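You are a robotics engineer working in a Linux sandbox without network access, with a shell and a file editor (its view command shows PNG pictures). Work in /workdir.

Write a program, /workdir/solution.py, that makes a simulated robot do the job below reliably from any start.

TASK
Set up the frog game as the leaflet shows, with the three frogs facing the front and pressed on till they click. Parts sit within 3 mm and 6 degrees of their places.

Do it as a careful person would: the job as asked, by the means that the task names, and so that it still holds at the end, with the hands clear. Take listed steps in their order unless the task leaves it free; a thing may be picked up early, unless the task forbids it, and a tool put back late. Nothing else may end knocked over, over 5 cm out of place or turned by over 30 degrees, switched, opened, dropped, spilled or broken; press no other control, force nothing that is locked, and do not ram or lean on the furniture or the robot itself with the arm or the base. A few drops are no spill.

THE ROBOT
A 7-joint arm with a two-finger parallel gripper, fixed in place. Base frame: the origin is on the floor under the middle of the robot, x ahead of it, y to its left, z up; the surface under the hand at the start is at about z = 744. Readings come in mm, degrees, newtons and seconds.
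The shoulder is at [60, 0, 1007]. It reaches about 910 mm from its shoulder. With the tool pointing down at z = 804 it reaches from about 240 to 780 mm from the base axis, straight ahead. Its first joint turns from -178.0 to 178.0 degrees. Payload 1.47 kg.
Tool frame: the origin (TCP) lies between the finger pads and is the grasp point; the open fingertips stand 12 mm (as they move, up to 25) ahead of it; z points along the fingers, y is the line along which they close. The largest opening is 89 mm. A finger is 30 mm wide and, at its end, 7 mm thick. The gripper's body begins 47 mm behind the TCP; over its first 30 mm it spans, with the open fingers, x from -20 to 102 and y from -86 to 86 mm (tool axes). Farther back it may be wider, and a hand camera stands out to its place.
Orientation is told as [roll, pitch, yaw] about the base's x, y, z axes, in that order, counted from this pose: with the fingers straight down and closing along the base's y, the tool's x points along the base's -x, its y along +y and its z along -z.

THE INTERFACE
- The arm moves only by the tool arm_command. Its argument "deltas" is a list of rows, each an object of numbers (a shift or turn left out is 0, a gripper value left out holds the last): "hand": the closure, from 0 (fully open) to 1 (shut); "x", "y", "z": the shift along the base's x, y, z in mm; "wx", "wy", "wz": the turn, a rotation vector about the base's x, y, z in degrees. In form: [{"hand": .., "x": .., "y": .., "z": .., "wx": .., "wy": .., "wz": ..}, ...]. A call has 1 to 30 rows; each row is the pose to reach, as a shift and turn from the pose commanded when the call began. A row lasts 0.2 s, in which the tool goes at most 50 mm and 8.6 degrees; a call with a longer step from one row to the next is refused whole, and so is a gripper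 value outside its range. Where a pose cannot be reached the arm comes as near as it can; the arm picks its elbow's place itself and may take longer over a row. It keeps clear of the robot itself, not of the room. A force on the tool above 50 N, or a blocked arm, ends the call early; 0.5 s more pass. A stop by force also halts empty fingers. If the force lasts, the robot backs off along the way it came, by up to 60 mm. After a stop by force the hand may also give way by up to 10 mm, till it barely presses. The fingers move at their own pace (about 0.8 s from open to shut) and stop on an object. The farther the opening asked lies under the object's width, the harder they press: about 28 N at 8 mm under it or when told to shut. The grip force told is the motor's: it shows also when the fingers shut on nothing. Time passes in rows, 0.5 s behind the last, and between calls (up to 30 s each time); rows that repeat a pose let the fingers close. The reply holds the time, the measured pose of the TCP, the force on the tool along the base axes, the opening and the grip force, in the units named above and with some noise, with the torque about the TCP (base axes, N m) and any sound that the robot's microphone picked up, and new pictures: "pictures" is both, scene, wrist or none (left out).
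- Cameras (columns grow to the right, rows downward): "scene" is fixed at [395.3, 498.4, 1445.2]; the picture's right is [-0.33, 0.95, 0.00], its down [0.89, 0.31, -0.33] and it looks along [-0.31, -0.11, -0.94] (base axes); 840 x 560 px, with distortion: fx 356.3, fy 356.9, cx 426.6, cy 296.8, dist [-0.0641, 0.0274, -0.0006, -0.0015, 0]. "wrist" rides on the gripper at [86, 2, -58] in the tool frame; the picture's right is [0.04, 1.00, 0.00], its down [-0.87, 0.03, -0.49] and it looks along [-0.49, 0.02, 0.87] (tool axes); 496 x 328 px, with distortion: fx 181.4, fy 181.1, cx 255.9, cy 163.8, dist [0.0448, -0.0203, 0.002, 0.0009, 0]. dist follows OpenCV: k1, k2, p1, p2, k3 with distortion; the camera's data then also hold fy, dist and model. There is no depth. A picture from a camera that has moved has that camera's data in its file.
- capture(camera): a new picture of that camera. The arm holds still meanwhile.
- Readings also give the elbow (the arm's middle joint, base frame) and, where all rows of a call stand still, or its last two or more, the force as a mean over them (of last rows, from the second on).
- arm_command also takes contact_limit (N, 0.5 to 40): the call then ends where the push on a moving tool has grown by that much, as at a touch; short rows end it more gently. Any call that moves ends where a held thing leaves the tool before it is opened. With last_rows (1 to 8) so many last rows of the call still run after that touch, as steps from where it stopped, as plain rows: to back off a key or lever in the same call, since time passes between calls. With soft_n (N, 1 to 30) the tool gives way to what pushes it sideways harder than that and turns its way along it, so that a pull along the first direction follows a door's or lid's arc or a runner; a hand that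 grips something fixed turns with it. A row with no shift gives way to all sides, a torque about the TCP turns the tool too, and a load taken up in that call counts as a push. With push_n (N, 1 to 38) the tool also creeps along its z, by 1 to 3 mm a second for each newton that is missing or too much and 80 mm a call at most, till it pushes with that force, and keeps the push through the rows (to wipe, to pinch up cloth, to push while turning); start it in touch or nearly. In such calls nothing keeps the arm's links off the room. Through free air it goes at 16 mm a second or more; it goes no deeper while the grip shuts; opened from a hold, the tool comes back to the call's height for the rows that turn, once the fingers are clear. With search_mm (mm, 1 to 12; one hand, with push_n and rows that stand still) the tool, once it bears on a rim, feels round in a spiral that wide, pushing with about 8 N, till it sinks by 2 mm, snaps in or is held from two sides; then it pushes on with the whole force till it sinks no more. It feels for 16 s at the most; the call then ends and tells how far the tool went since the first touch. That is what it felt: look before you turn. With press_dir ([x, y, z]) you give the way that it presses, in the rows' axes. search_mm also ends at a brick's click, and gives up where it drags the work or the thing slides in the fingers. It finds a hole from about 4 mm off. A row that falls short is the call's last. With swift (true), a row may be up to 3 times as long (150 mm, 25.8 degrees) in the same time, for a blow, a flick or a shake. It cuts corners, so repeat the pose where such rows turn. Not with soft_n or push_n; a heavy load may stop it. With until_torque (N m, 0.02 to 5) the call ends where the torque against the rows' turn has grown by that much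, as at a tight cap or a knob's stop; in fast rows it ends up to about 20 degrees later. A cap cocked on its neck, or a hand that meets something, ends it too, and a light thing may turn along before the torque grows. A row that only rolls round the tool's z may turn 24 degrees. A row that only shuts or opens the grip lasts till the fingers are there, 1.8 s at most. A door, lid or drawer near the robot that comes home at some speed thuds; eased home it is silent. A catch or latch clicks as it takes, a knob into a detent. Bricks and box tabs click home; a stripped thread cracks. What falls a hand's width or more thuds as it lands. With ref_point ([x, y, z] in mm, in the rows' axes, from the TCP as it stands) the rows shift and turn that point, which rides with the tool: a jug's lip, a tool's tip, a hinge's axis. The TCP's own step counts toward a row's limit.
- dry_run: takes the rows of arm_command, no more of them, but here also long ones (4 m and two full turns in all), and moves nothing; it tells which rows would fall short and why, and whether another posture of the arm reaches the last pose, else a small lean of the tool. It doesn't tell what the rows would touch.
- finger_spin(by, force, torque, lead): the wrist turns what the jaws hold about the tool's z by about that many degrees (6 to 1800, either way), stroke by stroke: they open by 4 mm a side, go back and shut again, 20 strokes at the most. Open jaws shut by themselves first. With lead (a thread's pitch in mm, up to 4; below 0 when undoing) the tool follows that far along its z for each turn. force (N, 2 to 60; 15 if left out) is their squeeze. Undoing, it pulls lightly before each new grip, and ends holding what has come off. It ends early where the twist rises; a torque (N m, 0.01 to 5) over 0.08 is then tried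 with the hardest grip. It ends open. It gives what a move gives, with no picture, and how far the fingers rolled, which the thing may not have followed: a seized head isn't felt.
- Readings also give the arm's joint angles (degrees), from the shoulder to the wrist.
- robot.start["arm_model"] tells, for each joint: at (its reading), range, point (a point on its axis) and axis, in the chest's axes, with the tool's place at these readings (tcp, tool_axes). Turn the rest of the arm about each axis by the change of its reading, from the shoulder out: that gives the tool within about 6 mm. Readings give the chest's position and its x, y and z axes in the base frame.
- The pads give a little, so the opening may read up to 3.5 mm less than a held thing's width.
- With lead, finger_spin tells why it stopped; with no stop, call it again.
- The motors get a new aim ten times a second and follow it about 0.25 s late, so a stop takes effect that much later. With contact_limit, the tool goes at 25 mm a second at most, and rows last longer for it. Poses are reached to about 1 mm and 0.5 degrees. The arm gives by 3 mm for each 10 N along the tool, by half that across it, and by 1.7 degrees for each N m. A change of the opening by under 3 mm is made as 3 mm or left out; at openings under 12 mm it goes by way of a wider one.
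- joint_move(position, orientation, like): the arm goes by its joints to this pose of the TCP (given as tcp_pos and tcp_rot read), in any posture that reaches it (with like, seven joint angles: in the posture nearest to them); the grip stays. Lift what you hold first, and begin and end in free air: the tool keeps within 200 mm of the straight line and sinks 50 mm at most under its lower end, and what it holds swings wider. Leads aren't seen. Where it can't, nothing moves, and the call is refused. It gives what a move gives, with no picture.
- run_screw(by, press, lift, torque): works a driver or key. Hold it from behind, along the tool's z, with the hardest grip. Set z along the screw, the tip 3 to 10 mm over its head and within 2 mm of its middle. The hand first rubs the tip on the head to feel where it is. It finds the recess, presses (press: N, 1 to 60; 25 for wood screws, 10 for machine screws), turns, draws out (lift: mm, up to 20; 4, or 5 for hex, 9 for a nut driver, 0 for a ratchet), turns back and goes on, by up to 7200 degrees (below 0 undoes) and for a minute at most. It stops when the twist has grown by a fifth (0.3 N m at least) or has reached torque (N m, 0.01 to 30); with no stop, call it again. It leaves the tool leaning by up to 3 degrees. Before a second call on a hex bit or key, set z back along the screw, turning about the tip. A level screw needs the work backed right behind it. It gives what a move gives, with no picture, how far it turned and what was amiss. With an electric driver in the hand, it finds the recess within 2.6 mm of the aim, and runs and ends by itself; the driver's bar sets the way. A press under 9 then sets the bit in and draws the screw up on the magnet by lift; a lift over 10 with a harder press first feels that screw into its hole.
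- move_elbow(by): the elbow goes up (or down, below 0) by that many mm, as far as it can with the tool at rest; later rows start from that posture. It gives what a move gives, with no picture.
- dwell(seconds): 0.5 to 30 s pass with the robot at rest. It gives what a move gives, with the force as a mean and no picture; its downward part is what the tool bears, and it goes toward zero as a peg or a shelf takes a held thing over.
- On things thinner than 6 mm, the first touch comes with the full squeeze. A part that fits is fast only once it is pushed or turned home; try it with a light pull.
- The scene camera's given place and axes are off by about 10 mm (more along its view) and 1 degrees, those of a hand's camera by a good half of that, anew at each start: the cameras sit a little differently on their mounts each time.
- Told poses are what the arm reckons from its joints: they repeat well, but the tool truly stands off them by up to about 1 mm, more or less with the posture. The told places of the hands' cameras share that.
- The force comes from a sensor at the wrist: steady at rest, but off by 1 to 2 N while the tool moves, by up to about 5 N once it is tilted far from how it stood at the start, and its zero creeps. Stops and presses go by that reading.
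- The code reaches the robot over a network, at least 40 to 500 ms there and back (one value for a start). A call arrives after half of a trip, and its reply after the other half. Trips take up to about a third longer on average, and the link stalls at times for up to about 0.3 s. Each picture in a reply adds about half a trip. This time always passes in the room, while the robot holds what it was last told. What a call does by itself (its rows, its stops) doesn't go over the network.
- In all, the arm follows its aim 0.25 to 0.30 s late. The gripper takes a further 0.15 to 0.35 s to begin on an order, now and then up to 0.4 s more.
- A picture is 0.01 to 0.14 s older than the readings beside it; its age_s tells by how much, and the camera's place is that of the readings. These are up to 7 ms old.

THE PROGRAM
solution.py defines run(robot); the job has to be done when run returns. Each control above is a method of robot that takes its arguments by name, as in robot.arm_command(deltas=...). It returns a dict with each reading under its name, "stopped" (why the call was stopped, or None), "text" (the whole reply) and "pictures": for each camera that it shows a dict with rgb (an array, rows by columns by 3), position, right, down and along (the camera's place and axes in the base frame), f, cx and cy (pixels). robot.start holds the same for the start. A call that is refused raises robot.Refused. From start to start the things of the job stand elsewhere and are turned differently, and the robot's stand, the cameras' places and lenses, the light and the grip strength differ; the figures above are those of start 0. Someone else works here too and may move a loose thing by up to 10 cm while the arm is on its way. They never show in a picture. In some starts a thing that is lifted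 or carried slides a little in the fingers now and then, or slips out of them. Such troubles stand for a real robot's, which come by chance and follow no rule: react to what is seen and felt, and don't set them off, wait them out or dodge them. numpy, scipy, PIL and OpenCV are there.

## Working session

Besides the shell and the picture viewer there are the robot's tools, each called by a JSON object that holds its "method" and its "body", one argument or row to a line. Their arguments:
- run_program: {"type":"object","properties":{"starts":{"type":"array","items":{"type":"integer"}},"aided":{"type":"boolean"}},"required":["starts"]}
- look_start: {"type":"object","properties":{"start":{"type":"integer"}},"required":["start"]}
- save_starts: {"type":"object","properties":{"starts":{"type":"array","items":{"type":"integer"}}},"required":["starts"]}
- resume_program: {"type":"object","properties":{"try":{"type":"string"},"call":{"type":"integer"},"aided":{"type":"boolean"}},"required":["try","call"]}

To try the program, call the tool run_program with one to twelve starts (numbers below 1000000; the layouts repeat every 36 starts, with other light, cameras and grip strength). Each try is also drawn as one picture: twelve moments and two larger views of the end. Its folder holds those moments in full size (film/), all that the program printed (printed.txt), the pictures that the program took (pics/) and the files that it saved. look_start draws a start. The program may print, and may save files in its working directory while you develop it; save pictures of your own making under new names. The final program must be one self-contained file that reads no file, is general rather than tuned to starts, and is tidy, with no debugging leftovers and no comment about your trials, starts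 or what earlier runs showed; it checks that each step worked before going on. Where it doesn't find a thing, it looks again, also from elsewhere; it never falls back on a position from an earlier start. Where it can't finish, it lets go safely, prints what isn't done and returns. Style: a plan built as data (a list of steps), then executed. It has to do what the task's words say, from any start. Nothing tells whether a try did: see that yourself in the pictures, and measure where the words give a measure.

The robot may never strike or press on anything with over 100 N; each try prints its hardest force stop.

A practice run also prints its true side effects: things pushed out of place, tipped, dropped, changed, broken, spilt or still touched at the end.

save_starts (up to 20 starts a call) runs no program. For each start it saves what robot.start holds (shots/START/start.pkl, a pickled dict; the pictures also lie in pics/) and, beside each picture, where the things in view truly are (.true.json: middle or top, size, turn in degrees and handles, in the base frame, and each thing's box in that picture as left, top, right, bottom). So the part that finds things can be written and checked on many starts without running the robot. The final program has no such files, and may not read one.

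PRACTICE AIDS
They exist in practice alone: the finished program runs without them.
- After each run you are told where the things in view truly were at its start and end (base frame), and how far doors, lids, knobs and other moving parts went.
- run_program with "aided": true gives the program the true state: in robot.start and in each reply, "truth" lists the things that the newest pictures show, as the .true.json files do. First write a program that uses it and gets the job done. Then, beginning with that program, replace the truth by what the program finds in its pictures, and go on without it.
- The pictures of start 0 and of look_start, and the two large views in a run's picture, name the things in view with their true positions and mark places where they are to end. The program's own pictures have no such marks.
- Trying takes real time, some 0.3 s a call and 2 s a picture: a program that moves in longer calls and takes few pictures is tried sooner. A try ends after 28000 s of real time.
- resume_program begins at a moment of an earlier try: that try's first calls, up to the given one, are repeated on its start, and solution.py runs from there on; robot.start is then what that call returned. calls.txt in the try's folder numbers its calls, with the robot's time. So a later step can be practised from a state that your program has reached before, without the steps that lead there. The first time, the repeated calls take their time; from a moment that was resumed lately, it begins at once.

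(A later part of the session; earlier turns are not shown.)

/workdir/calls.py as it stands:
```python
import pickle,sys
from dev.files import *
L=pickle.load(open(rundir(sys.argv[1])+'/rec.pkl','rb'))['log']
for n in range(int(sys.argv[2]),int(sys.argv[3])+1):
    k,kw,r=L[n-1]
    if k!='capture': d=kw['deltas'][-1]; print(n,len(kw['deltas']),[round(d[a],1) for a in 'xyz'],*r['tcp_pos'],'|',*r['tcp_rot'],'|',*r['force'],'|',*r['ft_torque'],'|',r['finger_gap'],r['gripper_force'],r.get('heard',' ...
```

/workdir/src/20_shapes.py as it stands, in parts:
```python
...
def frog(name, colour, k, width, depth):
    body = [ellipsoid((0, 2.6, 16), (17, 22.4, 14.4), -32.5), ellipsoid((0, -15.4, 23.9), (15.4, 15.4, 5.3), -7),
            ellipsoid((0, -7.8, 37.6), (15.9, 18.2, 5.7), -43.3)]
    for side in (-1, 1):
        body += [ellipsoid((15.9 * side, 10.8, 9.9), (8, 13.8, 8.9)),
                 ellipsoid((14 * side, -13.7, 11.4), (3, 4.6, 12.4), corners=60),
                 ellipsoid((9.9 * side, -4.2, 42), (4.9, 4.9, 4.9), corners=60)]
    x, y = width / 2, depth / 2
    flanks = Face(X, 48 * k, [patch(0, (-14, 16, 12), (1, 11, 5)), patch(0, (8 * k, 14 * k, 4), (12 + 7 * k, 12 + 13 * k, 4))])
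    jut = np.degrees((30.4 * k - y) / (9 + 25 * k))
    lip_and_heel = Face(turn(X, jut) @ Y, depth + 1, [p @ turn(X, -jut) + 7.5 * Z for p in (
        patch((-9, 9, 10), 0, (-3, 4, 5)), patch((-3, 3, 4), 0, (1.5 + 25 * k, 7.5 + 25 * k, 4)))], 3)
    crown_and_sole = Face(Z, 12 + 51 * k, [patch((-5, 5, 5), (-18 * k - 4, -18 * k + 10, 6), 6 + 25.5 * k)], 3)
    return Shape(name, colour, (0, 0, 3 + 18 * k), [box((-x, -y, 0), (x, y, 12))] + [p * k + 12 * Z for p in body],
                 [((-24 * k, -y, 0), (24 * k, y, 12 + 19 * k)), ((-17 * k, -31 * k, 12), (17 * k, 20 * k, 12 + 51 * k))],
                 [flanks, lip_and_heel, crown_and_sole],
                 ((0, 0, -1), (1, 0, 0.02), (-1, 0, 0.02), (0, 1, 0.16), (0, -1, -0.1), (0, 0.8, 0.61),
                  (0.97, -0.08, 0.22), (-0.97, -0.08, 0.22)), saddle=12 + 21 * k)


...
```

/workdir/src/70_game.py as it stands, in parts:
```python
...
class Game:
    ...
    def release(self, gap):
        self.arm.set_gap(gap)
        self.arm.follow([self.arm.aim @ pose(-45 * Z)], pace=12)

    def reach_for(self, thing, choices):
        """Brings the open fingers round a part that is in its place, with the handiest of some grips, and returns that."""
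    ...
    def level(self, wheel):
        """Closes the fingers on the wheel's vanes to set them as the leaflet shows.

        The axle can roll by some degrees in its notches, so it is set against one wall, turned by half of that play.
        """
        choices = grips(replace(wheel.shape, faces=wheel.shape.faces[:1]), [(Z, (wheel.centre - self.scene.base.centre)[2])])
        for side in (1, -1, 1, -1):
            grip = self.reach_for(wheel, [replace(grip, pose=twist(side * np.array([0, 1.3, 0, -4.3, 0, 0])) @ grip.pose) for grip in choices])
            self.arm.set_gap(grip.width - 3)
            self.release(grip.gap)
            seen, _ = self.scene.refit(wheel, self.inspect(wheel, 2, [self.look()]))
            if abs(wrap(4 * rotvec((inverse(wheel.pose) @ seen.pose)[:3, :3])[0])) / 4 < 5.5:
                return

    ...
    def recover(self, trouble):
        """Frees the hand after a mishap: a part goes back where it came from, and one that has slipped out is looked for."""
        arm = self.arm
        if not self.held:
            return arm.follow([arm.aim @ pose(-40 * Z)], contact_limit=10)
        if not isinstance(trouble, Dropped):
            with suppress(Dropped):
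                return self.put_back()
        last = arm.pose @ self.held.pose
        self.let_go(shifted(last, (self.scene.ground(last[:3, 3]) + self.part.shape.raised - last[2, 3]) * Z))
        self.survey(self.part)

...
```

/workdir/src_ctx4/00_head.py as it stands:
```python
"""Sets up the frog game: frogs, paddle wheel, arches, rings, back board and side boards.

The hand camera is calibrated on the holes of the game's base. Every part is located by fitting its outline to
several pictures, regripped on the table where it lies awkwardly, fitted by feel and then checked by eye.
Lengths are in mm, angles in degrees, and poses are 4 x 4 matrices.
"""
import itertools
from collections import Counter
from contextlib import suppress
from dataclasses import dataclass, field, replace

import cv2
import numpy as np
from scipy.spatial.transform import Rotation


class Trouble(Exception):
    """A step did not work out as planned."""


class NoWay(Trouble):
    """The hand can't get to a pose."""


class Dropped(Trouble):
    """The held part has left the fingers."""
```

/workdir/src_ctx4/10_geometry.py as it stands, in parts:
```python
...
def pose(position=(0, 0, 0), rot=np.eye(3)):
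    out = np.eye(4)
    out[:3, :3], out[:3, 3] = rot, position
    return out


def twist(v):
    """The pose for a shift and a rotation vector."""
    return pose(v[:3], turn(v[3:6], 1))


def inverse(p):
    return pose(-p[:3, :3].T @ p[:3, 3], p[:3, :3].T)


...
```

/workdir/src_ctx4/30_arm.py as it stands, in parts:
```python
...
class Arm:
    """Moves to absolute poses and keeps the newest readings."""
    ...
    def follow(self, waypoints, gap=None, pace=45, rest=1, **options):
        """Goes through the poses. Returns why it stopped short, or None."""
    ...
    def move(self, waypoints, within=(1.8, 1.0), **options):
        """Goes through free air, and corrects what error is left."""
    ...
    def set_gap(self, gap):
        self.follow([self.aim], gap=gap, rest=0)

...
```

```bash
cd /workdir && grep -n "def level" -A24 src_ctx4/70_game.py; for s in runs/018_start*; do echo $s $(grep -h "LEVEL\|refit/level\|wheel tilt" $s/dev.txt | sed 's/.*LEVEL/L/; s/.*refit.level paddle wheel//; s/<.* t/ t/' | tr '\n' ' ' | cut -c1-200); done; for s in runs/020_start*; do echo $s $(grep -h "LEVEL\|refit/level\|wheel tilt" $s/dev.txt | sed 's/.*LEVEL/L/; s/.*refit.level paddle wheel//; s/<.* t/ t/' | tr '\n' ' ' | cut -c1-200); done
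```

```text
215:    def level(self, wheel):
216-        """Where the wheel has turned on its axle, the fingers close on its vanes to set them as the leaflet shows."""
217-        shape, deck = wheel.shape, (Z, (wheel.centre - self.scene.base.centre)[2])
218-        for _ in range(4):
219-            seen, _ = self.scene.refit(wheel, self.inspect(wheel, 2, [self.look()]))
220-            if abs(wrap(4 * rotvec((inverse(wheel.pose) @ seen.pose)[:3, :3])[0])) / 4 < 3.5:
221-                return
222-            grip = self.reach_for(wheel, grips(replace(shape, faces=shape.faces[:1]), [deck]))
223-            self.arm.set_gap(grip.width - 3)
224-            self.release(grip.gap)
225-
226-    def make_room(self, thing):
227-        """Sets one of a part's nearest loose neighbours aside."""
228-        distances = {other: np.linalg.norm(other.centre - thing.centre) for other in self.scene.loose(*self.scene.shapes.values())}
229-        for other in sorted(distances, key=distances.get)[1:]:
230-            if distances[other] < 110 and not other.shape.holder:
231-                self.locate(other)
232-                goals = [pose(spot, turn(Z, yaw)) @ next(other.shape.resting()) for spot in self.planner.free_spots(other, 1) for yaw in range(0, 360, 60)]
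233-                transfer = min((self.planner.transfer(other, goal, False) for goal in goals), default=None)
234-                if transfer and np.isfinite(transfer.cost):
235-                    self.pick(other, transfer)
236-                    return self.put(transfer.destination)
237-        raise Trouble(f"the fingers can't get at the {thing.shape.name}")
238-
239-    def bring(self, step):
runs/018_start108 [ -0.4 -0.5 -0.1 -10.3 -0. -0. ] 0.63 t10/10> L [10] [-0.2 -0.4 -0. 0.9 -0. 0.1] 0.82 t1/0> [573] wheel tilt [1]
runs/018_start109 [ -0.3 0.6 -0.1 -23.6 -0. -0. ] 0.69 t24/23> L [23] [-0.3 0.4 -0. 8.2 -0. -0.2] 0.88 t8/81> L [81] [ 0.1 0.4 0. -11.1 -0. 0. ] 0.85 t11/99> L [99] [-0. 0.3 -0. -0.1 -0.
runs/018_start111 [ 1. 0.1 -0. 1.9 -0. -0.2] 0.78 t2/0> [445] wheel tilt [9]
runs/018_start113
runs/018_start114 [-0. 0. -0.2 9.1 -0. -0.1] 0.73 t9/10> L [10] [-0.2 -0.8 0. -4.3 0. 0. ] 0.73 t4/1> L [1] [-0.1 -0.5 -0. -6.5 -0. 0.1] 0.78 t6/11> L [11] [-0. -0.6 0. 9.6 0. 0. ] 0.77 t10/
runs/018_start115 [-1.2 -0.3 0. -6. 0. -0. ] 0.73 t6/3> L [3] [-1.1 -0.4 -0. 7.7 0. -0.1] 0.70 t8/10> L [10] [-0.7 0.4 -0.1 -6.7 0. 0. ] 0.63 t7/5> L [5] [-1.2 -0.2 -0.1 7.7 -0. -0. ] 0.64 t8/11>
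runs/018_start116 [ 0.9 1.5 -0. -1.2 -0. -0.1] 0.61 t1/5>
runs/018_start119 [-0.1 0.4 -0.1 8.3 -0. -0.1] 0.68 t8/5> L [5] [ 0.1 0.2 0. 4.6 -0. -0.1] 0.78 t5/5> L [5] [0. 0.2 0.1 9.7 0. 0.1] 0.75 t10/10> L [10] [ 0.2 0.2 0. 3.6 -0. 0. ] 0.79 t4/3> L [3]
runs/018_start120 [ 0.7 0.3 -0.1 -9. -0. 0. ] 0.68 t9/9> L [9] [ 0.5 0.3 -0. -7.3 -0. 0.1] 0.64 t7/7> L [7] [ 0.7 -0.3 -0. 5.8 0. 0.1] 0.71 t6/6> L [6] [ 0.6 0.7 -0.1 -7.7 -0. 0.1] 0.60 t8/9> L
runs/018_start129 [-0.7 -0.4 -0.1 11.7 0. 0.1] 0.72 t12/8> L [8] [-0.5 -0.9 -0.2 7.7 0. -0.2] 0.57 t8/9> L [9] [ 0.3 -0.2 -0.1 12.8 -0. -0.1] 0.56 t13/9> L [9] [ 0.1 -0. 0. 20.2 -0.1 -0.3] 0.56 t20/13
runs/018_start135 [-0.1 -0.2 -0. 12.6 0. 0. ] 0.78 t13/9> L [9] [-0.2 -0.5 0. 10.6 -0. 0. ] 0.75 t11/7> L [7] [-0.2 -0.6 0. 11.6 -0. -0.2] 0.76 t12/12> L [12] [-0.1 0.4 0. -8.5 0. 0.1] 0.69 t8/
runs/018_start142 [ 0.5 0.3 -0. 9.6 0. 0.1] 0.71 t10/9> L [9] [-0.3 -0.2 -0. -9.2 -0. -0. ] 0.61 t9/9> L [9] [ 0.1 -0.3 0. -9.4 -0. 0. ] 0.62 t9/9> L [9] [-0. -0.6 -0. 9. 0. 0.2] 0.64 t9/9> L
runs/020_start125 L [168] L [168] [878] wheel tilt [0]
runs/020_start127 [860] wheel tilt [90]
runs/020_start128 L [5] L [5] L [5] [871] wheel tilt [153]
runs/020_start131 L [170] L [170] [924] wheel tilt []
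runs/020_start132 L [9] L [9] [778] wheel tilt [0]
runs/020_start133 [1065] wheel tilt [55]
runs/020_start134 L [90] L [90] [1060] wheel tilt [117]
runs/020_start136 L [90] [-0.2 0.3 -0.1 -7.6 0. 0.1] 0.52 t8/85> L [85] [ 0. -0.2 0. 9.4 -0. 0.1] 0.75 t9/99> L [99] L [99] [1020] wheel tilt [120]
```

```bash
cd /workdir && cat dev/wrap.py; sed -n 1,200p dev/hooks.py | grep -n "level\|LEVEL" ; grep -n "LEVEL" runs/018_start142/dev.txt | head -2; python3 - <<'E'
import json,glob
f=sorted(glob.glob('/workdir/shots/0/pics/*.true.json'))[0]; d=json.load(open(f)); d=d if isinstance(d,list) else d.get('things',d)
print([t for t in d if 'wheel' in t['name']])
E
```

```text
# ======== dev wrapper
import pickle,time,traceback,functools
np.set_printoptions(precision=1,suppress=True,linewidth=200)
_F=None; _R=None
def D(*a):
    print('[%d]'%len(_R.log),*a,file=_F,flush=True)
class Abort(Exception): pass
TIMES=Counter()
class Recorder:
    def __init__(s,r): s.r=r; s.start=r.start; s.Refused=r.Refused; s.log=[]; s.truth=[]
    def __getattr__(s,name):
        def call(**kw):
            t=time.time()
            try: rep=getattr(s.r,name)(**kw); TIMES[name]+=time.time()-t; TIMES['n_'+name]+=1
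            except s.Refused as e: s.log.append((name,kw,str(e))); D('REFUSED',name,e); raise
            k=dict(rep); k['pictures']={c:{a:b for a,b in p.items() if a!='rgb'} for c,p in rep.get('pictures',{}).items()}
            s.log.append((name,kw,k))
            if name=='capture': s.truth=rep.get('truth',[])
            if rep.get('stopped') or rep.get('heard') or 'out of reach' in rep['text'] or 'push_n' in kw:
                D('   ','SEARCH' if 'push_n' in kw else kw.get('contact_limit',''),str(rep.get('stopped') or '').split(';')[0].replace('the force on the tool changed by as much as was asked','touch').replace('stopped in ','')[:70],rep.get('heard',''),'OOR' if 'out of reach' in rep['text'] else '',rep.get('the tool went since the first touch',''),'F',rep.get('force'))
            return rep
        return call
KEY={'green frog':'green frog','gold frog':'gold frog','paddle wheel':'wheel','arch':'white arch','gold ring':'gold thr','silver ring':'silver thr','back board':'back board','side board':'side board','arch holder':'arch holder','leaflet':'leaflet','board holder':'board holder','base':'game base'}
def terr(thing,T=None):
    P=apply(thing.pose,thing.shape.corners if thing.shape.holder else thing.shape.points); c=[t for t in T or _R.truth if KEY[thing.shape.name] in t['name'] and 'centre' in t]
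    if not c: return ''
    t=min(c,key=lambda t:np.linalg.norm(t['centre']-thing.centre)); R=turn(Z,t['yaw']); Q=P@R; m=R@(Q.min(0)+Q.max(0))/2
    per=360//len(thing.shape.likenesses); tilt=np.degrees(np.arccos(np.clip(thing.pose[2,2],-1,1)))
    return '<err %s top%.1f y%.1f t%.0f/%d>'%(m[:2]-t['centre'][:2],P[:,2].max()-t['foot_top_z'][1],(heading(thing.pose[:,0])-t['yaw']+per/2)%per-per/2 if tilt<45 and per>20 else 0,tilt,t.get('tilt',0))
def six(a,b):
    d=inverse(a)@b; return np.r_[d[:3,3],rotvec(d[:3,:3])]
def brief(t): return '%s %s yaw%.0f up%s'%(t.shape.name,t.centre.round(),heading(t.pose[:,0]),t.pose[2,:3] if t.pose[2,2]<.98 else '')
def hook(cls,name):
    def deco(f):
        if hasattr(cls,name):
            orig=getattr(cls,name); setattr(cls,name,lambda s,*a,**k:f(functools.partial(orig,s),s,*a,**k))
    return deco
EV=[]
def pack(t): return (t.shape.name,t.shape.radius,t.pose.copy())
def event(kind,sc,views=(),**k): EV.append(dict(kind=kind,n=len(_R.log),views=[v.n for v in views],things=[pack(t) for t in sc.things],**k))
exec(HOOKS)
_run=run
def run(robot,out='dev.txt',save='rec.pkl'):
    global _F,_R
    _F=open(out,'w'); _R=Recorder(robot); t0=time.time()
    try: _run(_R)
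    except Abort: D('ABORT')
    except Exception: D(traceback.format_exc()); raise
    finally:
        D('END real %.0fs cpu %.0fs'%(time.time()-t0,time.process_time()),{k:round(v) for k,v in TIMES.items()})
        if save: pickle.dump(dict(ev=EV,log=_R.log,start={k:v for k,v in robot.start.items() if k!='pictures'}),open(save,'wb'))
59:    if thing.shape.spins: D('  LEVEL',[t['tilt'] for t in _R.truth if 'wheel' in t['name']])
110:[244]   LEVEL [9]
112:[253]   LEVEL [9]
[{'name': 'red paddle wheel', 'centre': [449.0, 122.0, 757.0], 'size': [61.0, 28.0, 28.0], 'yaw': -60.0, 'tilt': 0, 'foot_top_z': [744.0, 771.0], 'box': [207, 366, 241, 387]}]
```

```bash
cd /workdir && cat dev/hooks.py | cut -c1-260; python3 calls.py 018/142 244 254
```

```text
MAXT=7; MAXCALLS=750; TR=[]
@hook(Game,'get_bearings')
def _(f,g):
    f(); event('mount',g.scene,mount=g.mount,scale=g.scene.scale); D('base',brief(g.scene.base),'s %.3f'%g.scene.scale,'table %.1f'%g.scene.table,'mount',six(np.eye(4),g.mount))
@hook(Scene,'take_stock')
def _(f,sc,views):
    event('stock',sc,views,placed=[pack(t) for t in sc.placed.values()]); f(views); D('STOCK',len(views),'views; missing',[s.name for s in sc.missing()],*[brief(t) for t in sc.things if t.shape.name!='base' and not t.shape.faces])
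@hook(Scene,'hunt')
def _(f,sc,shape,views,*a):
    r=f(shape,views,*a); D('  hunt'+'S'*(len(a)>1 and len(_R.log)<45),' | '.join('%s %.2f %s'%(brief(t),q,terr(t,[x for v in views for x in _R.log[v.n-1][2].get('truth',[])]) if q>.2 else '') for t,q in r[:1])); return r
@hook(Scene,'refit')
def _(f,sc,thing,views):
    who=traceback.extract_stack()[-3].name
    if who!='take_stock': event(who,sc,views,i=sc.things.index(thing))
    r=f(thing,views); C=pose(thing.shape.centre)
    if who!='take_stock' or r[1]<.3: D('  refit/'+who,thing.shape.name,six(thing.pose@C,r[0].pose@C),'%.2f'%r[1],terr(r[0]))
    return r
@hook(Game,'perform')
def _(f,g,step):
    D('==',step.title)
    try: return f(step)
    except Trouble as e:
        D('TROUBLE',e); TR.append(e)
        if len(TR)>=MAXT: raise Abort()
        raise
@hook(Game,'recover')
def _(f,g,*a):
    try: return f(*a)
    except Trouble as e: D('TROUBLE in recover',e); raise
@hook(Game,'pick')
def _(f,g,thing,tr):
    ln=lambda T:round(np.degrees(np.arccos(min(1,-tr.grip.on(T)[2,2]))))
    D('  pick cost %.1f lean %d>%d axis %s final %s width %.1f gap %.1f'%(tr.cost,ln(tr.source),ln(tr.destination),'xyz'[np.abs(tr.grip.pose[:3,1]).argmax()]+'SCOOP'*(tr.grip.scoop is not None),tr.final,tr.grip.width,tr.grip.gap))
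    try: f(thing,tr)
    finally: D('  held gap',g.arm.gap)
@hook(Sighting,'fit')
def _(f,s,thing,*a,**k):
    r=f(thing,*a,**k)
    who=traceback.extract_stack()[-3].name
    if who in('check_hold','track_base') and not (who=='check_hold' and hasattr(s,'dev')):
        s.dev=1; C=pose(thing.shape.centre); D('  fit/%s'%who,len(s.evidence),six(thing.pose@C,r[0].pose@C),'%.2f'%r[1],terr(thing) if who=='check_hold' else '',terr(r[0]) if who!='check_hold' else '')
    return r
@hook(Game,'let_go')
def _(f,g,place):
    D('  let go: off',six(place,g.arm.pose@g.held.pose),'F',g.arm.force); f(place)
@hook(Game,'feel_hold')
def _(f,g,place):
    h=g.held.pose; f(place); d=(g.arm.pose@(g.held.pose-h))[2,3]
    if abs(d)>1.5: D('  FEEL %.1f'%d)
@hook(Game,'review')
def _(f,g):
    D('== review'); return f()
@hook(Game,'withdraw')
def _(f,g):
    f(); T=[t for k,_,r in _R.log[-25:] if k=='capture' for t in r.get('truth',[])]
    D('wheel tilt',[t['tilt'] for t in T if 'wheel' in t['name']][-1:])
@hook(Game,'reach_for')
def _(f,g,thing,c):
    if thing.shape.spins: D('  LEVEL',[t['tilt'] for t in _R.truth if 'wheel' in t['name']])
    return f(thing,c)
@hook(Game,'look')
def _(f,g):
    if len(_R.log)>MAXCALLS: raise Abort()
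    v=f(); v.n=len(_R.log); _R.log[-1][2].update(tool=g.arm.pose,gap=g.arm.gap); return v
@hook(Game,'check_hold')
def _(f,g,view):
    h=pack(g.held); event('hold',g.scene,[view],held=h); r=f(view)
    if not r or apart(h[2],g.held.pose)[0]>0: D('  HOLD',r,six(h[2],g.held.pose),terr(Thing(g.held.shape,view.tool@g.held.pose)))
    return r
@hook(Planner,'transfer')
def _(f,p,thing,goal,*a):
    if not a: event('transfer',p.scene,i=p.scene.things.index(thing),goal=goal)
    return f(thing,goal,*a)
@hook(Game,'go')
def _(f,g,target,*a):
    try: f(target,*a)
    except NoWay: event('noway',g.scene,target=target,aim=g.arm.aim,joints=g.arm.joints,gap=g.arm.gap,held=g.held and pack(g.held)) if g.scene else 0; D('  NOWAY'); raise
    q=g.planner.kinematics.solve([target])[0][0]
    if np.abs(q-g.arm.joints).max()>55: D('  POSTURE',q.round(),g.arm.joints.round())
245 23 [5.2, 55.4, 19.2] 306.5 349.4 933.4 | -0.2 0.1 147.4 | -0.1 0.2 -0.5 | -0.01 -0.01 0.0 | 34.4 0.0 
246 2 [0.0, 0.0, -40.0] 307.4 349.2 893.1 | -0.2 0.1 147.4 | -0.1 0.5 -0.5 | -0.06 -0.01 0.0 | 34.4 0.0 
247 3 [0.0, 0.0, -45.0] 306.9 349.2 848.4 | -0.2 0.1 147.4 | 0.0 0.3 -0.5 | -0.02 0.0 -0.01 | 34.4 0.0 
248 1 [0.0, 0.0, 0.0] 307.0 349.3 848.6 | -0.2 0.1 147.4 | -0.2 0.2 -0.2 | -0.04 -0.02 -0.01 | 28.0 18.2 
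249 1 [0.0, 0.0, 0.0] 307.0 349.3 848.6 | -0.2 0.1 147.4 | 0.0 0.3 -0.4 | -0.03 0.0 0.0 | 35.3 0.1 
250 5 [0.0, 0.0, 45.0] 306.7 349.3 894.0 | -0.2 0.1 147.4 | 0.0 0.4 -0.5 | -0.04 0.0 -0.01 | 35.3 0.1 
252 14 [-50.6, -23.2, 20.8] 256.1 326.1 914.2 | 0.2 25.0 -154.7 | -0.1 0.5 -0.5 | -0.06 -0.04 -0.03 | 35.3 0.1 
254 17 [50.6, 23.2, 19.2] 307.1 349.3 933.5 | 0.0 0.0 147.4 | -0.2 0.3 -0.4 | -0.03 -0.02 -0.01 | 35.3 0.0 
```

```bash
cd /workdir && grep -n "LEVEL" runs/018_start109/dev.txt | head -4; grep -n "^.* base " runs/018_start109/dev.txt | head -1; n=$(grep "LEVEL" runs/018_start109/dev.txt | sed -n 2p | sed 's/\[\([0-9]*\)\].*/\1/'); python3 calls.py 018/109 $n $((n+7)); sed -n "$((n+1)),$((n+5))p" runs/018_start109/calls.txt | cut -c1-120
```

```text
72:[176]   LEVEL [23]
74:[184]   LEVEL [81]
76:[192]   LEVEL [99]
16:[35] base base [315. 430. 814.] yaw-38 up s 0.930 table 749.1 mount [ 3.7  1.   3.4  0.5  0.2 -0.2]
185 15 [-2.7, -4.7, -36.9] 291.0 401.2 894.6 | 0.2 0.1 -37.9 | -0.5 0.2 0.2 | 0.0 -0.08 0.0 | 32.3 0.0 
186 3 [0.0, 0.0, -45.0] 291.5 400.2 849.7 | 0.2 0.0 -37.9 | -0.4 0.5 0.4 | -0.06 -0.06 0.01 | 32.3 0.0 
187 1 [0.0, 0.0, 0.0] 291.6 400.4 849.9 | 0.2 0.0 -37.9 | -0.2 0.5 0.3 | -0.04 -0.04 -0.01 | 26.5 18.0 
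188 1 [0.0, 0.0, 0.0] 291.6 400.3 849.9 | 0.2 0.0 -37.9 | -0.3 0.4 0.1 | -0.04 -0.04 0.0 | 32.3 0.1 
189 5 [0.0, 0.0, 45.0] 291.3 400.3 894.4 | 0.2 0.0 -37.9 | -0.3 0.5 0.0 | -0.05 -0.03 -0.01 | 32.3 0.1 
191 17 [2.7, 4.7, 36.9] 294.3 405.6 931.8 | 0.0 -14.8 -120.1 | -0.4 0.4 0.1 | -0.04 -0.04 0.02 | 32.3 0.0 
185 416.8 s arm_command
186 419.4 s arm_command
187 421.1 s arm_command
188 422.3 s arm_command
189 424.0 s arm_command
```

```bash
cd /workdir && cat src/00_head.py src/10_geometry.py src/20_shapes.py src/30_arm.py > solution.py && cat >> solution.py <<'E'
def run(robot):
    arm=Arm(robot); T0=arm.pose.copy(); ax=pose(11.5*Z)
    def tilt():
        return [t['tilt'] for t in robot.capture(camera='wrist')['truth'] if 'wheel' in t['name']][0]
    for dy,sp in ((0,0),(2,0),(-2,0),(2,4.5),(2,-4.5),(-2,4.5),(-2,-4.5),(1,0),(-1,0),(0,0)):
        arm.set_gap(22.7)
        arm.move([T0@ax@twist([0,dy,0,sp,0,0])@inverse(ax)],within=(1.5,.6)); F=arm.force@T0[:3,:3]; a=tilt(); d=(inverse(T0@ax)@arm.pose@ax)[:3,3]
        arm.set_gap(37); out=[tilt()]
        for w in (.5,.5,1,2,4,8,25):
            robot.dwell(seconds=w); out.append(tilt())
        print(dy,sp,d.round(1),F.round(1),a,out)
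E
```

```text
(no output)
```

{"method": "resume_program", "body": {
  "try": "018_start109",
  "call": 186,
  "aided": true
}}

```text
start 109: the program crashed; ended at 527 s after 43 calls; force stops 0; side effects: rana mill is still touched; picture: runs/021_start109/film.png
truly, at the start (base frame, mm): yellow back board middle [139.0, 611.0, 814.0], turned -135.0 degrees; blue side board middle [102.0, 650.0, 796.0], turned 45.0 degrees; blue side board middle [64.0, 689.0, 796.0], turned 45.0 degrees; red paddle wheel middle [336.0, 192.0, 762.0], turned -175.0 degrees; white arch middle [498.0, 155.0, 783.0], turned 147.0 degrees; white arch middle [522.0, 192.0, 783.0], turned 147.0 degrees; gold throwing ring middle [250.0, 271.0, 754.0], turned -119.0 degrees; gold throwing ring middle [415.0, 148.0, 754.0], turned 166.0 degrees; silver throwing ring middle [643.0, 144.0, 754.0], turned 80.0 degrees; silver throwing ring middle [709.0, 244.0, 754.0], turned 88.0 degrees; large gold frog middle [578.0, 366.0, 778.0], turned 143.0 degrees; small green frog middle [557.0, 302.0, 771.0], turned 124.0 degrees; small green frog middle [604.0, 236.0, 765.0], turned -29.0 degrees; frog game base middle [314.0, 431.0, 798.0], turned -38.0 degrees; slotted board holder middle [101.0, 649.0, 758.0], turned -45.0 degrees; leaflet middle [506.0, 663.0, 886.0], turned -47.0 degrees
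truly, at the end (base frame, mm): yellow back board middle [139.0, 611.0, 814.0], turned -135.0 degrees; blue side board middle [102.0, 650.0, 796.0], turned 45.0 degrees; blue side board middle [64.0, 689.0, 796.0], turned 45.0 degrees; red paddle wheel middle [291.0, 401.0, 838.0], turned -38.0 degrees; white arch middle [498.0, 155.0, 783.0], turned 147.0 degrees; white arch middle [522.0, 192.0, 783.0], turned 147.0 degrees; gold throwing ring middle [250.0, 271.0, 754.0], turned -119.0 degrees; gold throwing ring middle [415.0, 148.0, 754.0], turned 166.0 degrees; silver throwing ring middle [643.0, 144.0, 754.0], turned 80.0 degrees; silver throwing ring middle [709.0, 244.0, 754.0], turned 88.0 degrees; large gold frog middle [340.0, 464.0, 843.0], turned -38.0 degrees; small green frog middle [283.0, 514.0, 837.0], turned -38.0 degrees; small green frog middle [403.0, 421.0, 837.0], turned -38.0 degrees; frog game base middle [314.0, 431.0, 798.0], turned -38.0 degrees; slotted board holder middle [101.0, 649.0, 758.0], turned -45.0 degrees; arch holder middle [510.0, 173.0, 758.0], turned -33.0 degrees
0 0 [ 0.   0.2 -0.2] [ 0.4  0.3 -0.2] 91 [110, 110, 110, 110, 110, 110, 110, 110]
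2 0 [ 0.3  1.1 -0.3] [ 0.1 -2.6 -1.8] 110 [111, 111, 111, 111, 111, 111, 111, 111]
Traceback (most recent call last):
  File "solution.py", line 475, in run
    arm.move([T0@ax@twist([0,dy,0,sp,0,0])@inverse(ax)],within=(1.5,.6)); F=arm.force@T0[:3,:3]; a=tilt(); d=(inverse(T0@ax)@arm.pose@ax)[:3,3]
    ~~~~~~~~^^^^^^^^^^^^^^^^^^^^^^^^^^^^^^^^^^^^^^^^^^^^^^^^^^^^^^^^^^^^
  File "solution.py", line 457, in move
    raise Trouble(f"the hand was held up ({stop or 'by a force'})")
<run_path>.Trouble: the hand was held up (by a force)
```

```bash
cd /workdir && python3 - <<'E'
import pickle,glob,itertools
for f in sorted(glob.glob('runs/01[789]_start*/rec.pkl')):
    L=pickle.load(open(f,'rb'))['log']
    s=[(i,t['tilt']) for i,(n,k,r) in enumerate(L) if n=='capture' for t in r.get('truth',[]) if 'wheel' in t['name'] and 'tilt' in t]
    g=[(k,[i for i,_ in v]) for k,v in itertools.groupby(s,lambda p:p[1])]
    if len(g)>1: print(f[5:17],' '.join('%d@%d-%d'%(k,v[0],v[-1]) if v[-1]-v[0]>12 else str(k) for k,v in g)[:230])
E
```

```text
017_start110 0@1-175 10 9@185-384
017_start122 0@2-154 11 8@165-178 9@183-373
017_start138 0@2-341 1@351-421
018_start108 0@1-303 8 10 0@329-347 1@356-572
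018_start109 0@1-158 3 23 80 81 96 99 90@197-334 89@340-425
018_start111 0@1-238 8 9@250-444
018_start114 0@1-182 11 7 10 1 7 11 8 10 9@226-438
018_start115 0@1-259 3 10 5 12 11 0@307-450 1@462-524
018_start116 0@1-249 5@254-364 6@370-512
018_start119 0@1-176 5@181-194 10 3 10@218-460
018_start120 0@1-223 10 9 5 7 6 11 9 8 9@288-488
018_start129 0@2-236 12 8 9@253-266 16 13 9@284-502
018_start135 0@1-192 5 11 13 9 7 10 12 9 10 8 9@244-452
018_start142 0@1-224 1 9@238-642
```

```bash
cd /workdir; cat src/00_head.py src/10_geometry.py src/20_shapes.py src/30_arm.py > solution.py && cat >> solution.py <<'E'
def run(robot):
    arm=Arm(robot); T0=arm.pose.copy(); ax=pose(11.5*Z)
    def tilt():
        return [t['tilt'] for t in robot.capture(camera='wrist')['truth'] if 'wheel' in t['name']][0]
    for dy,sp in ((1.5,2.5),(1.5,-2.5),(-1.5,2.5),(-1.5,-2.5))*3:
        arm.move([T0@pose(-6*Z)]); arm.move([T0@ax@twist([0,dy,0,sp,0,0])@inverse(ax)],within=(1,.6))
        arm.set_gap(23.7); g=arm.gap
        F=arm.force@T0[:3,:3]; a=tilt(); d=(inverse(T0@ax)@arm.pose@ax)[:3,3]
        arm.set_gap(g+3); out=[tilt()]
        arm.set_gap(37); out+=[tilt()]
        for w in (1,4,15):
            robot.dwell(seconds=w); out.append(tilt())
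        print(dy,sp,d.round(1),F.round(1),g,a,out)
E
```

```text
(no output)
```

{"method": "resume_program", "body": {
  "try": "018_start109",
  "call": 186,
  "aided": true
}}

```text
start 109: the program ran to its end; ended at 772 s after 172 calls; force stops 0; side effects: the hand isn't clear of rana mill; picture: runs/022_start109/film.png
truly, at the start (base frame, mm): yellow back board middle [139.0, 611.0, 814.0], turned -135.0 degrees; blue side board middle [102.0, 650.0, 796.0], turned 45.0 degrees; blue side board middle [64.0, 689.0, 796.0], turned 45.0 degrees; red paddle wheel middle [336.0, 192.0, 762.0], turned -175.0 degrees; white arch middle [498.0, 155.0, 783.0], turned 147.0 degrees; white arch middle [522.0, 192.0, 783.0], turned 147.0 degrees; gold throwing ring middle [250.0, 271.0, 754.0], turned -119.0 degrees; gold throwing ring middle [415.0, 148.0, 754.0], turned 166.0 degrees; silver throwing ring middle [643.0, 144.0, 754.0], turned 80.0 degrees; silver throwing ring middle [709.0, 244.0, 754.0], turned 88.0 degrees; large gold frog middle [578.0, 366.0, 778.0], turned 143.0 degrees; small green frog middle [557.0, 302.0, 771.0], turned 124.0 degrees; small green frog middle [604.0, 236.0, 765.0], turned -29.0 degrees; frog game base middle [314.0, 431.0, 798.0], turned -38.0 degrees; slotted board holder middle [101.0, 649.0, 758.0], turned -45.0 degrees; leaflet middle [506.0, 663.0, 886.0], turned -47.0 degrees
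truly, at the end (base frame, mm): yellow back board middle [139.0, 611.0, 814.0], turned -135.0 degrees; blue side board middle [102.0, 650.0, 796.0], turned 45.0 degrees; blue side board middle [64.0, 689.0, 796.0], turned 45.0 degrees; red paddle wheel middle [291.0, 401.0, 838.0], turned -38.0 degrees; white arch middle [498.0, 155.0, 783.0], turned 147.0 degrees; white arch middle [522.0, 192.0, 783.0], turned 147.0 degrees; gold throwing ring middle [250.0, 271.0, 754.0], turned -119.0 degrees; gold throwing ring middle [415.0, 148.0, 754.0], turned 166.0 degrees; silver throwing ring middle [643.0, 144.0, 754.0], turned 80.0 degrees; silver throwing ring middle [709.0, 244.0, 754.0], turned 88.0 degrees; large gold frog middle [340.0, 464.0, 843.0], turned -38.0 degrees; small green frog middle [283.0, 514.0, 837.0], turned -38.0 degrees; small green frog middle [403.0, 421.0, 837.0], turned -38.0 degrees; frog game base middle [314.0, 431.0, 798.0], turned -38.0 degrees; slotted board holder middle [101.0, 649.0, 758.0], turned -45.0 degrees; arch holder middle [510.0, 173.0, 758.0], turned -33.0 degrees
1.5 2.5 [-0.6  1.3  0.1] [ 0.2 -0.2 -0.4] 26.0 92 [92, 92, 92, 92, 92]
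1.5 -2.5 [-0.3  0.9 -0. ] [ 0.7  0.1 -0.3] 26.0 87 [81, 80, 82, 82, 82]
-1.5 2.5 [-0.5  0.2 -0.6] [-0.5  4.3 -0.4] 26.0 92 [99, 99, 99, 99, 99]
-1.5 -2.5 [-0.2  0.2 -1. ] [ 1.   2.8 -1.8] 25.6 87 [88, 88, 88, 88, 88]
1.5 2.5 [0.5 1.1 0.4] [ 0.3  0.3 -0.4] 26.5 92 [94, 94, 94, 94, 94]
1.5 -2.5 [0.1 1.2 0.4] [ 0.4 -2.3 -0.4] 26.0 87 [83, 82, 83, 81, 81]
-1.5 2.5 [ 0.   0.3 -0.3] [ 0.2  2.9 -1.1] 26.0 93 [95, 97, 100, 101, 98]
-1.5 -2.5 [-0.3 -0.1 -0.6] [ 0.7  3.7 -0.3] 26.0 88 [88, 88, 88, 88, 88]
1.5 2.5 [-0.2  1.1 -0. ] [ 0.2 -3.  -1.7] 26.0 92 [92, 92, 92, 92, 92]
1.5 -2.5 [-0.4  1.1 -0.2] [ 0.2 -2.3 -1.4] 26.0 88 [82, 81, 82, 81, 81]
-1.5 2.5 [-0.4 -0.1 -0.3] [ 0.8  3.4 -0.4] 26.0 93 [95, 98, 101, 98, 99]
-1.5 -2.5 [ 0.1  0.2 -0.9] [ 1.2  2.8 -2.3] 25.6 88 [88, 88, 88, 88, 88]
```

```bash
cd /workdir; python3 - <<'E'
from dev.ed import sub
sub('src/20_shapes.py',("""[((-24 * k, -y, 0), (24 * k, y, 12 + 19 * k)), ((-17 * k, -31 * k, 12), (17 * k, 20 * k, 12 + 51 * k))],""",
"""[((-24 * k, -y, 0), (24 * k, y, 12 + 19 * k)), ((-17 * k, -31 * k, 12), (17 * k, 20 * k, 12 + 32 * k)),
                  ((-16 * k, -22 * k, 12), (16 * k, 8 * k, 12 + 51 * k))],"""))
sub('src/70_game.py',("""        self.arm.set_gap(gap)
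        self.arm.follow([self.arm.aim @ pose(-45 * Z)], pace=12)
""","""        \"\"\"Eases the fingers off, opens them and draws them back.\"\"\"
        self.arm.set_gap(self.arm.gap + 3)
        self.arm.set_gap(gap)
        self.arm.follow([self.arm.aim @ pose(-45 * Z)], contact_limit=10)
"""),
("""        The axle can roll by some degrees in its notches, so it is set against one wall, turned by half of that play.
""","""        The axle tends to roll in its notches, so it is left leaning against one of their walls.
"""),
("""            grip = self.reach_for(wheel, [replace(grip, pose=twist(side * np.array([0, 1.3, 0, -4.3, 0, 0])) @ grip.pose) for grip in choices])
""","""            leaning = twist(side * np.array([0, -1.5, 0, 2.5, 0, 0]))
            grip = self.reach_for(wheel, [replace(grip, pose=leaning @ grip.pose, gap=grip.width + 14) for grip in choices])
"""),
("""            return arm.follow([arm.aim @ pose(-40 * Z)], contact_limit=10)
""","""            return self.release(arm.gap + 3)
"""))
E
cat lg.py; python3 lg.py 020/127 | cut -c1-170 | sed -n 1,60p
```

```text
import sys,re,glob,numpy as np
def nums(s): return [float(x) for x in re.findall(r'-?\d+\.?\d*',s)]
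def odd(l):
    t=l.split('] ',1)[-1].strip()
    e=re.search(r'<err \[(.*?)\] top(\S+) y(\S+)',l)
    bad=bool(e) and not re.search(r't(9|10)\d/',l) and (np.linalg.norm(nums(e[1]))>3 or (abs(float(e[2]))>3 and 'track_base' not in l) or abs(float(e[3]))>2.5)
    if t.startswith(('refit/','fit/')):
        q=float(re.search(r'\] (\d\.\d\d)',t)[1]); return bad or q<.4
    if t.startswith('huntS'): return False
    if t.startswith('hunt'): return True
    if t.startswith('pick cost'): return 'final False' in t or nums(t)[0]>6
    if t.startswith('held gap'): return False
    if t.startswith('let go'): v=nums(t); return max(map(abs,v[:3]))>3 or max(map(abs,v[6:]))>4.5
    if t.startswith(('3.5 row','4 row')) and 'touch' in t: return False
    if t.startswith('NOWAY') and int(nums(l)[0])<12: return False
    if t.startswith('SEARCH row 3: it sank'): return False
    if t.startswith('snap'): return nums(t)[-1]>33
    if t.startswith(('base base','POSTURE')): return False
    if t.startswith('STOCK'): return 'missing []' not in t
    return True
for a in sys.argv[1:]:
  r,_,s=a.partition('/')
  for f in sorted(glob.glob('runs/%s_start%s/dev.txt'%(r,s or '*'))):
    print('#####',f.split('/')[1]); head=None; last=None
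    for l in open(f):
        l=re.sub(r' +',' ',l.rstrip())
        if '] ==' in l: head=l if l.split('==')[1]!=last else None; continue
        if '] END' in l: l=l[:30]
        if odd(l):
            if head: print(head); last=head.split('==')[1]; head=None
            print(l[:135])
##### 020_start127
[35] == green frog on the left
[49] FORCED DROP green frog 19 32
[49] TROUBLE forced
[49] let go: off [ 0.4 0. 110.7 0. 0. 0. ] F [ 0.2 0.2 -0.4]
[77] hunt green frog [444. 585. 747.] yaw-30 up[-1. 0.1 -0.2] 0.33 <err [ 6.4 -0.3] top-10.1 y0.0 t103/123>
[81] pick cost 16.0 lean 1>1 axis z final False width 45.8 gap 59.8
[84] refit/pick green frog [ 0. -0.2 -0.2 0. 0. 0. ] 0.03 <err [-96.8 -0.9] top-0.1 y0.0 t91/90>
[84] TROUBLE the green frog has moved
[89] refit/follow_up green frog [-0.1 -0.1 0.3 -0.1 0. -0. ] 0.27 <err [ 6.1 -0.2] top-10.1 y0.0 t103/123>
[89] hunt green frog [690. 190. 747.] yaw-48 up[-1. 0. -0.] 0.50 <err [-3. -4.8] top0.0 y0.0 t91/90>
[89] TROUBLE the fingers can't get at the green frog
[90] == green frog on the right
[94] refit/follow_up green frog [ 0. -0.4 0.5 -0. -0. 0. ] 0.01 <err [-97.3 -0.4] top-0.1 y0.0 t91/90>
[94] hunt green frog [696. 190. 746.] yaw89 up[ 1. 0. -0.] 0.70 <err [ 0.1 -0.1] top-0.5 y0.0 t91/90>
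[98] pick cost 11.6 lean 31>60 axis y final False width 36.8 gap 50.8
[148] == gold frog in the middle
[161] FORCED DROP gold frog 12 29
[161] TROUBLE forced
[161] let go: off [ 0. -5. 130.2 0. 0. 0. ] F [-0.1 0.3 -0.4]
[189] refit/take_stock green frog [ 0.3 0.9 -1. 0.3 -0. 0.1] 0.20 <err [ 7. -1.2] top-10.1 y0.0 t103/123>
[189] hunt gold frog [478. 498. 750.] yaw34 up 0.66 <err [-0.1 2.4] top0.1 y-1.1 t0/0>
[189] hunt green frog [444. 586. 749.] yaw31 up[-0.8 -0.4 -0.5] 0.52 <err [6.8 1.8] top-1.4 y0.0 t122/123>
[224] == paddle wheel in its cradle
[237] FORCED DROP paddle wheel 23 28
[237] TROUBLE forced
[237] let go: off [-0.2 -0.2 91.5 0. 0. 0. ] F [0.4 0.3 0. ]
[265] hunt paddle wheel [252. 490. 809.] yaw81 up 0.42 <err [-1.6 -0.2] top-8.6 y2.0 t0/90>
[269] refit/follow_up paddle wheel [ 0.3 -1. 0. 0. -0. -0. ] 0.36 <err [-0.6 -0.1] top-8.6 y2.0 t0/90>
[269] hunt paddle wheel [254. 492. 810.] yaw79 up 0.38 <err [-0.1 1.5] top-8.4 y0.0 t0/90>
[269] TROUBLE the fingers can't get at the paddle wheel
[274] refit/follow_up paddle wheel [ 0.5 0.6 0. 0. -0. 0.2] 0.32 <err [-0.6 2.2] top-8.4 y0.2 t0/90>
[274] hunt paddle wheel [254. 492. 809.] yaw87 up 0.34 <err [0.5 2.1] top-8.5 y7.6 t0/90>
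[274] pick cost 7.5 lean 15>15 axis x final True width 58.2 gap 72.2
[277] refit/pick paddle wheel [-1.3 -0.1 0. -0. -0. 0.1] 0.46 <err [0.5 0.8] top-8.5 y7.7 t0/90>
[281] TROUBLE the fingers did not get hold of the paddle wheel
[282] == arch on the left
[293] thud F [0.3, 0.1, 0.2]
[294] FORCED DROP arch 25 34
[294] TROUBLE forced
[294] let go: off [ -0.2 -0.2 108.7 0. 0. 0. ] F [0.4 0.1 0.1]
[323] hunt arch [132. 606. 753.] yaw-126 up[-0. 0. -1.] 0.29 <err [-1.7 -2.2] top-9.8 y0.0 t180/158>
[336] FORCED DROP arch 33 34
[336] TROUBLE forced
[336] let go: off [ 0. 0. 30.5 0. 0. 0. ] F [ 0.1 0.1 -0.3]
[364] hunt arch [182. 501. 800.] yaw153 up[ 0. -1. -0.] 0.74 <err [0.1 0.6] top0.0 y0.0 t90/90>
[368] refit/follow_up arch [ 0.7 -0.2 -0. -0. -0. 0.2] 0.50 <err [-2. -2.9] top-9.8 y0.0 t180/158>
[368] hunt arch [132. 605. 754.] yaw54 up[ 0. -0. -1.] 0.41 <err [-2. -2.9] top-9.7 y0.0 t180/158>
[368] TROUBLE the fingers can't get at the arch
[369] == arch on the right
[373] hunt arch [182. 501. 800.] yaw-27 up[-0. 1. -0.] 0.59 <err [0.2 0.6] top-0.2 y0.0 t90/90>
[377] refit/follow_up paddle wheel [-0.1 -0.1 -0. -0. -0. 0.1] 0.36 <err [0.6 1.9] top-8.5 y8.6 t0/90>
[377] hunt paddle wheel [254. 489. 810.] yaw84 up 0.44 <err [-0.2 -1.5] top-8.2 y6.0 t0/90>
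[377] pick cost 6.6 lean 15>15 axis x final True width 58.2 gap 72.2
[380] refit/pick paddle wheel [ 0.3 -0.8 -0. -0. -0. 0.3] 0.40 <err [ 0.6 -1.2] top-8.2 y6.3 t0/90>
[384] TROUBLE the fingers did not get hold of the paddle wheel
[390] refit/follow_up arch [-1.5 0.1 0. 0. 0. -0.1] 0.40 <err [-1.2 -1.6] top-9.8 y0.0 t180/158>
[390] hunt arch [245. 796. 805.] yaw-136 up 0.77 <err [111.2 188. ] top30.0 y-9.6 t2/158>
[390] TROUBLE the fingers can't get at the arch
[399] refit/follow_up paddle wheel [-0. -0.6 -0. -0. 0. -0.1] 0.36 <err [1.4 2.4] top-5.2 y6.0 t0/90>
```

```bash
cd /workdir && cat > drops.py <<'E'
import sys,re,glob,pickle,numpy as np
KEY={'green frog':'green frog','gold frog':'gold frog','paddle wheel':'wheel','arch':'white arch','gold ring':'gold thr','silver ring':'silver thr','back board':'back board','side board':'side board'}
for f in sorted(g for a in sys.argv[1:] for g in glob.glob('runs/%s_start%s/dev.txt'%(a.split('/')+['*'])[0:2].__iter__().__reduce__()[1][0].__class__([*(a.split('/')+['*'])[:2]]) if 0 else 'runs/%s_start%s/dev.txt'%tuple((a.split('/')+['*'])[:2]))):
    L=[l.rstrip() for l in open(f)]; log=pickle.load(open(f.replace('dev.txt','rec.pkl'),'rb'))['log']
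    b=[l for l in L if ' base base' in l][0]; bx,by,bz,byaw=map(float,re.findall(r'-?\d+',b.split('base base')[1].replace('.',''))[:4])
    num=lambda l:int(l[1:l.index(']')]) if l[0]=='[' else 0
    for i,l in enumerate(L):
        if '] ==' in l: head=l
        if 'TROUBLE forced' in l or 'slipped out' in l:
            name=[k for k in KEY if k in head][0] if 'FORCED' not in L[i-1] else [k for k in KEY if k in L[i-1]][0]; n=num(l); p=[r['tcp_pos'] for _,_,r in log[:n] if 'tcp_pos' in r][-1]
            seen=lambda a,b:{tuple(t['centre']):t for _,_,r in log[a:b] for t in r.get('truth',[]) if KEY[name] in t['name'] and 'centre' in t}
            old=seen(0,n-1); new=[t for c,t in seen(n+6,n+30).items() if all(np.linalg.norm(np.subtract(c,o))>3 for o in old)]
            nxt=next((m for m in L[i+1:] if 'TROUBLE' in m or ('] ==' in m and m.split('==')[1]!=head.split('==')[1])),'')
            c,s=np.cos(np.radians(byaw)),np.sin(np.radians(byaw)); rel=lambda q:'(%d,%d,%d)'%((q[0]-bx)*c+(q[1]-by)*s,-(q[0]-bx)*s+(q[1]-by)*c,q[2]-bz)
            print(f[14:-8],n,'NAT' if 'slip' in l else '',name,rel(p),'->',*(rel(t['centre'])+' t%d'%t.get('tilt',0) for t in new[-1:]),'OK' if 'TROUBLE' not in nxt or 'forced' in nxt or 'slipped' in nxt else '!! '+nxt.split('TROUBLE')[1][:38])
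E
python3 drops.py 020 | grep -v "OK$"; python3 drops.py 020 | grep -c "OK$";  python3 drops.py 020 018 017| grep NAT
```

```text
125 375  paddle wheel (9,51,148) -> !!  the fingers don't go over the paddle 
127 49  green frog (113,118,73) -> !!  the green frog has moved
127 237  paddle wheel (14,-40,120) -> !!  the fingers can't get at the paddle w
127 336  arch (-70,-22,92) -> !!  the fingers can't get at the arch
127 744  side board (-151,11,172) -> !!  the fingers can't get at the side boa
128 104 NAT green frog (535,-48,63) -> (520,114,-55) t136 !!  in recover the hand was held up (out 
128 220  silver ring (510,34,71) -> !!  the fingers can't get at the green fr
128 365  arch (56,14,151) -> (67,-7,-776) t0 !!  the fingers can't get at the arch
128 596  back board (-147,46,174) -> !!  no back board is to be seen
131 266  paddle wheel (338,-85,64) -> !!  the fingers don't go over the paddle 
131 394  arch (146,72,155) -> !!  the fingers can't get at the arch
131 673  back board (-88,45,206) -> !!  there is no clear way
132 293  paddle wheel (-6,-79,112) -> !!  the fingers don't go over the paddle 
132 576  back board (-124,54,192) -> !!  the hand was held up (stopped in row 
132 713  side board (-175,23,129) -> !!  the fingers can't get at the side boa
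133 334  paddle wheel (-12,-15,141) -> !!  the fingers can't get at the paddle w
133 668  silver ring (258,66,88) -> !!  the silver ring has shifted in the fi
134 316  paddle wheel (29,17,135) -> !!  the fingers can't get at the paddle w
136 285  paddle wheel (0,-39,136) -> !!  the fingers don't go over the paddle 
136 445  arch (328,4,96) -> (208,-19,-39) t173 !!  the fingers did not get hold of the a
136 827  back board (0,100,203) -> !!  in recover the hand was held up (out 
63Traceback (most recent call last):
  File "/workdir/drops.py", line 5, in <module>
    b=[l for l in L if ' base base' in l][0]; bx,by,bz,byaw=map(float,re.findall(r'-?\d+',b.split('base base')[1].replace('.',''))[:4])
      ~~~~~~~~~~~~~~~~~~~~~~~~~~~~~~~~~~~^^^
IndexError: list index out of range
```

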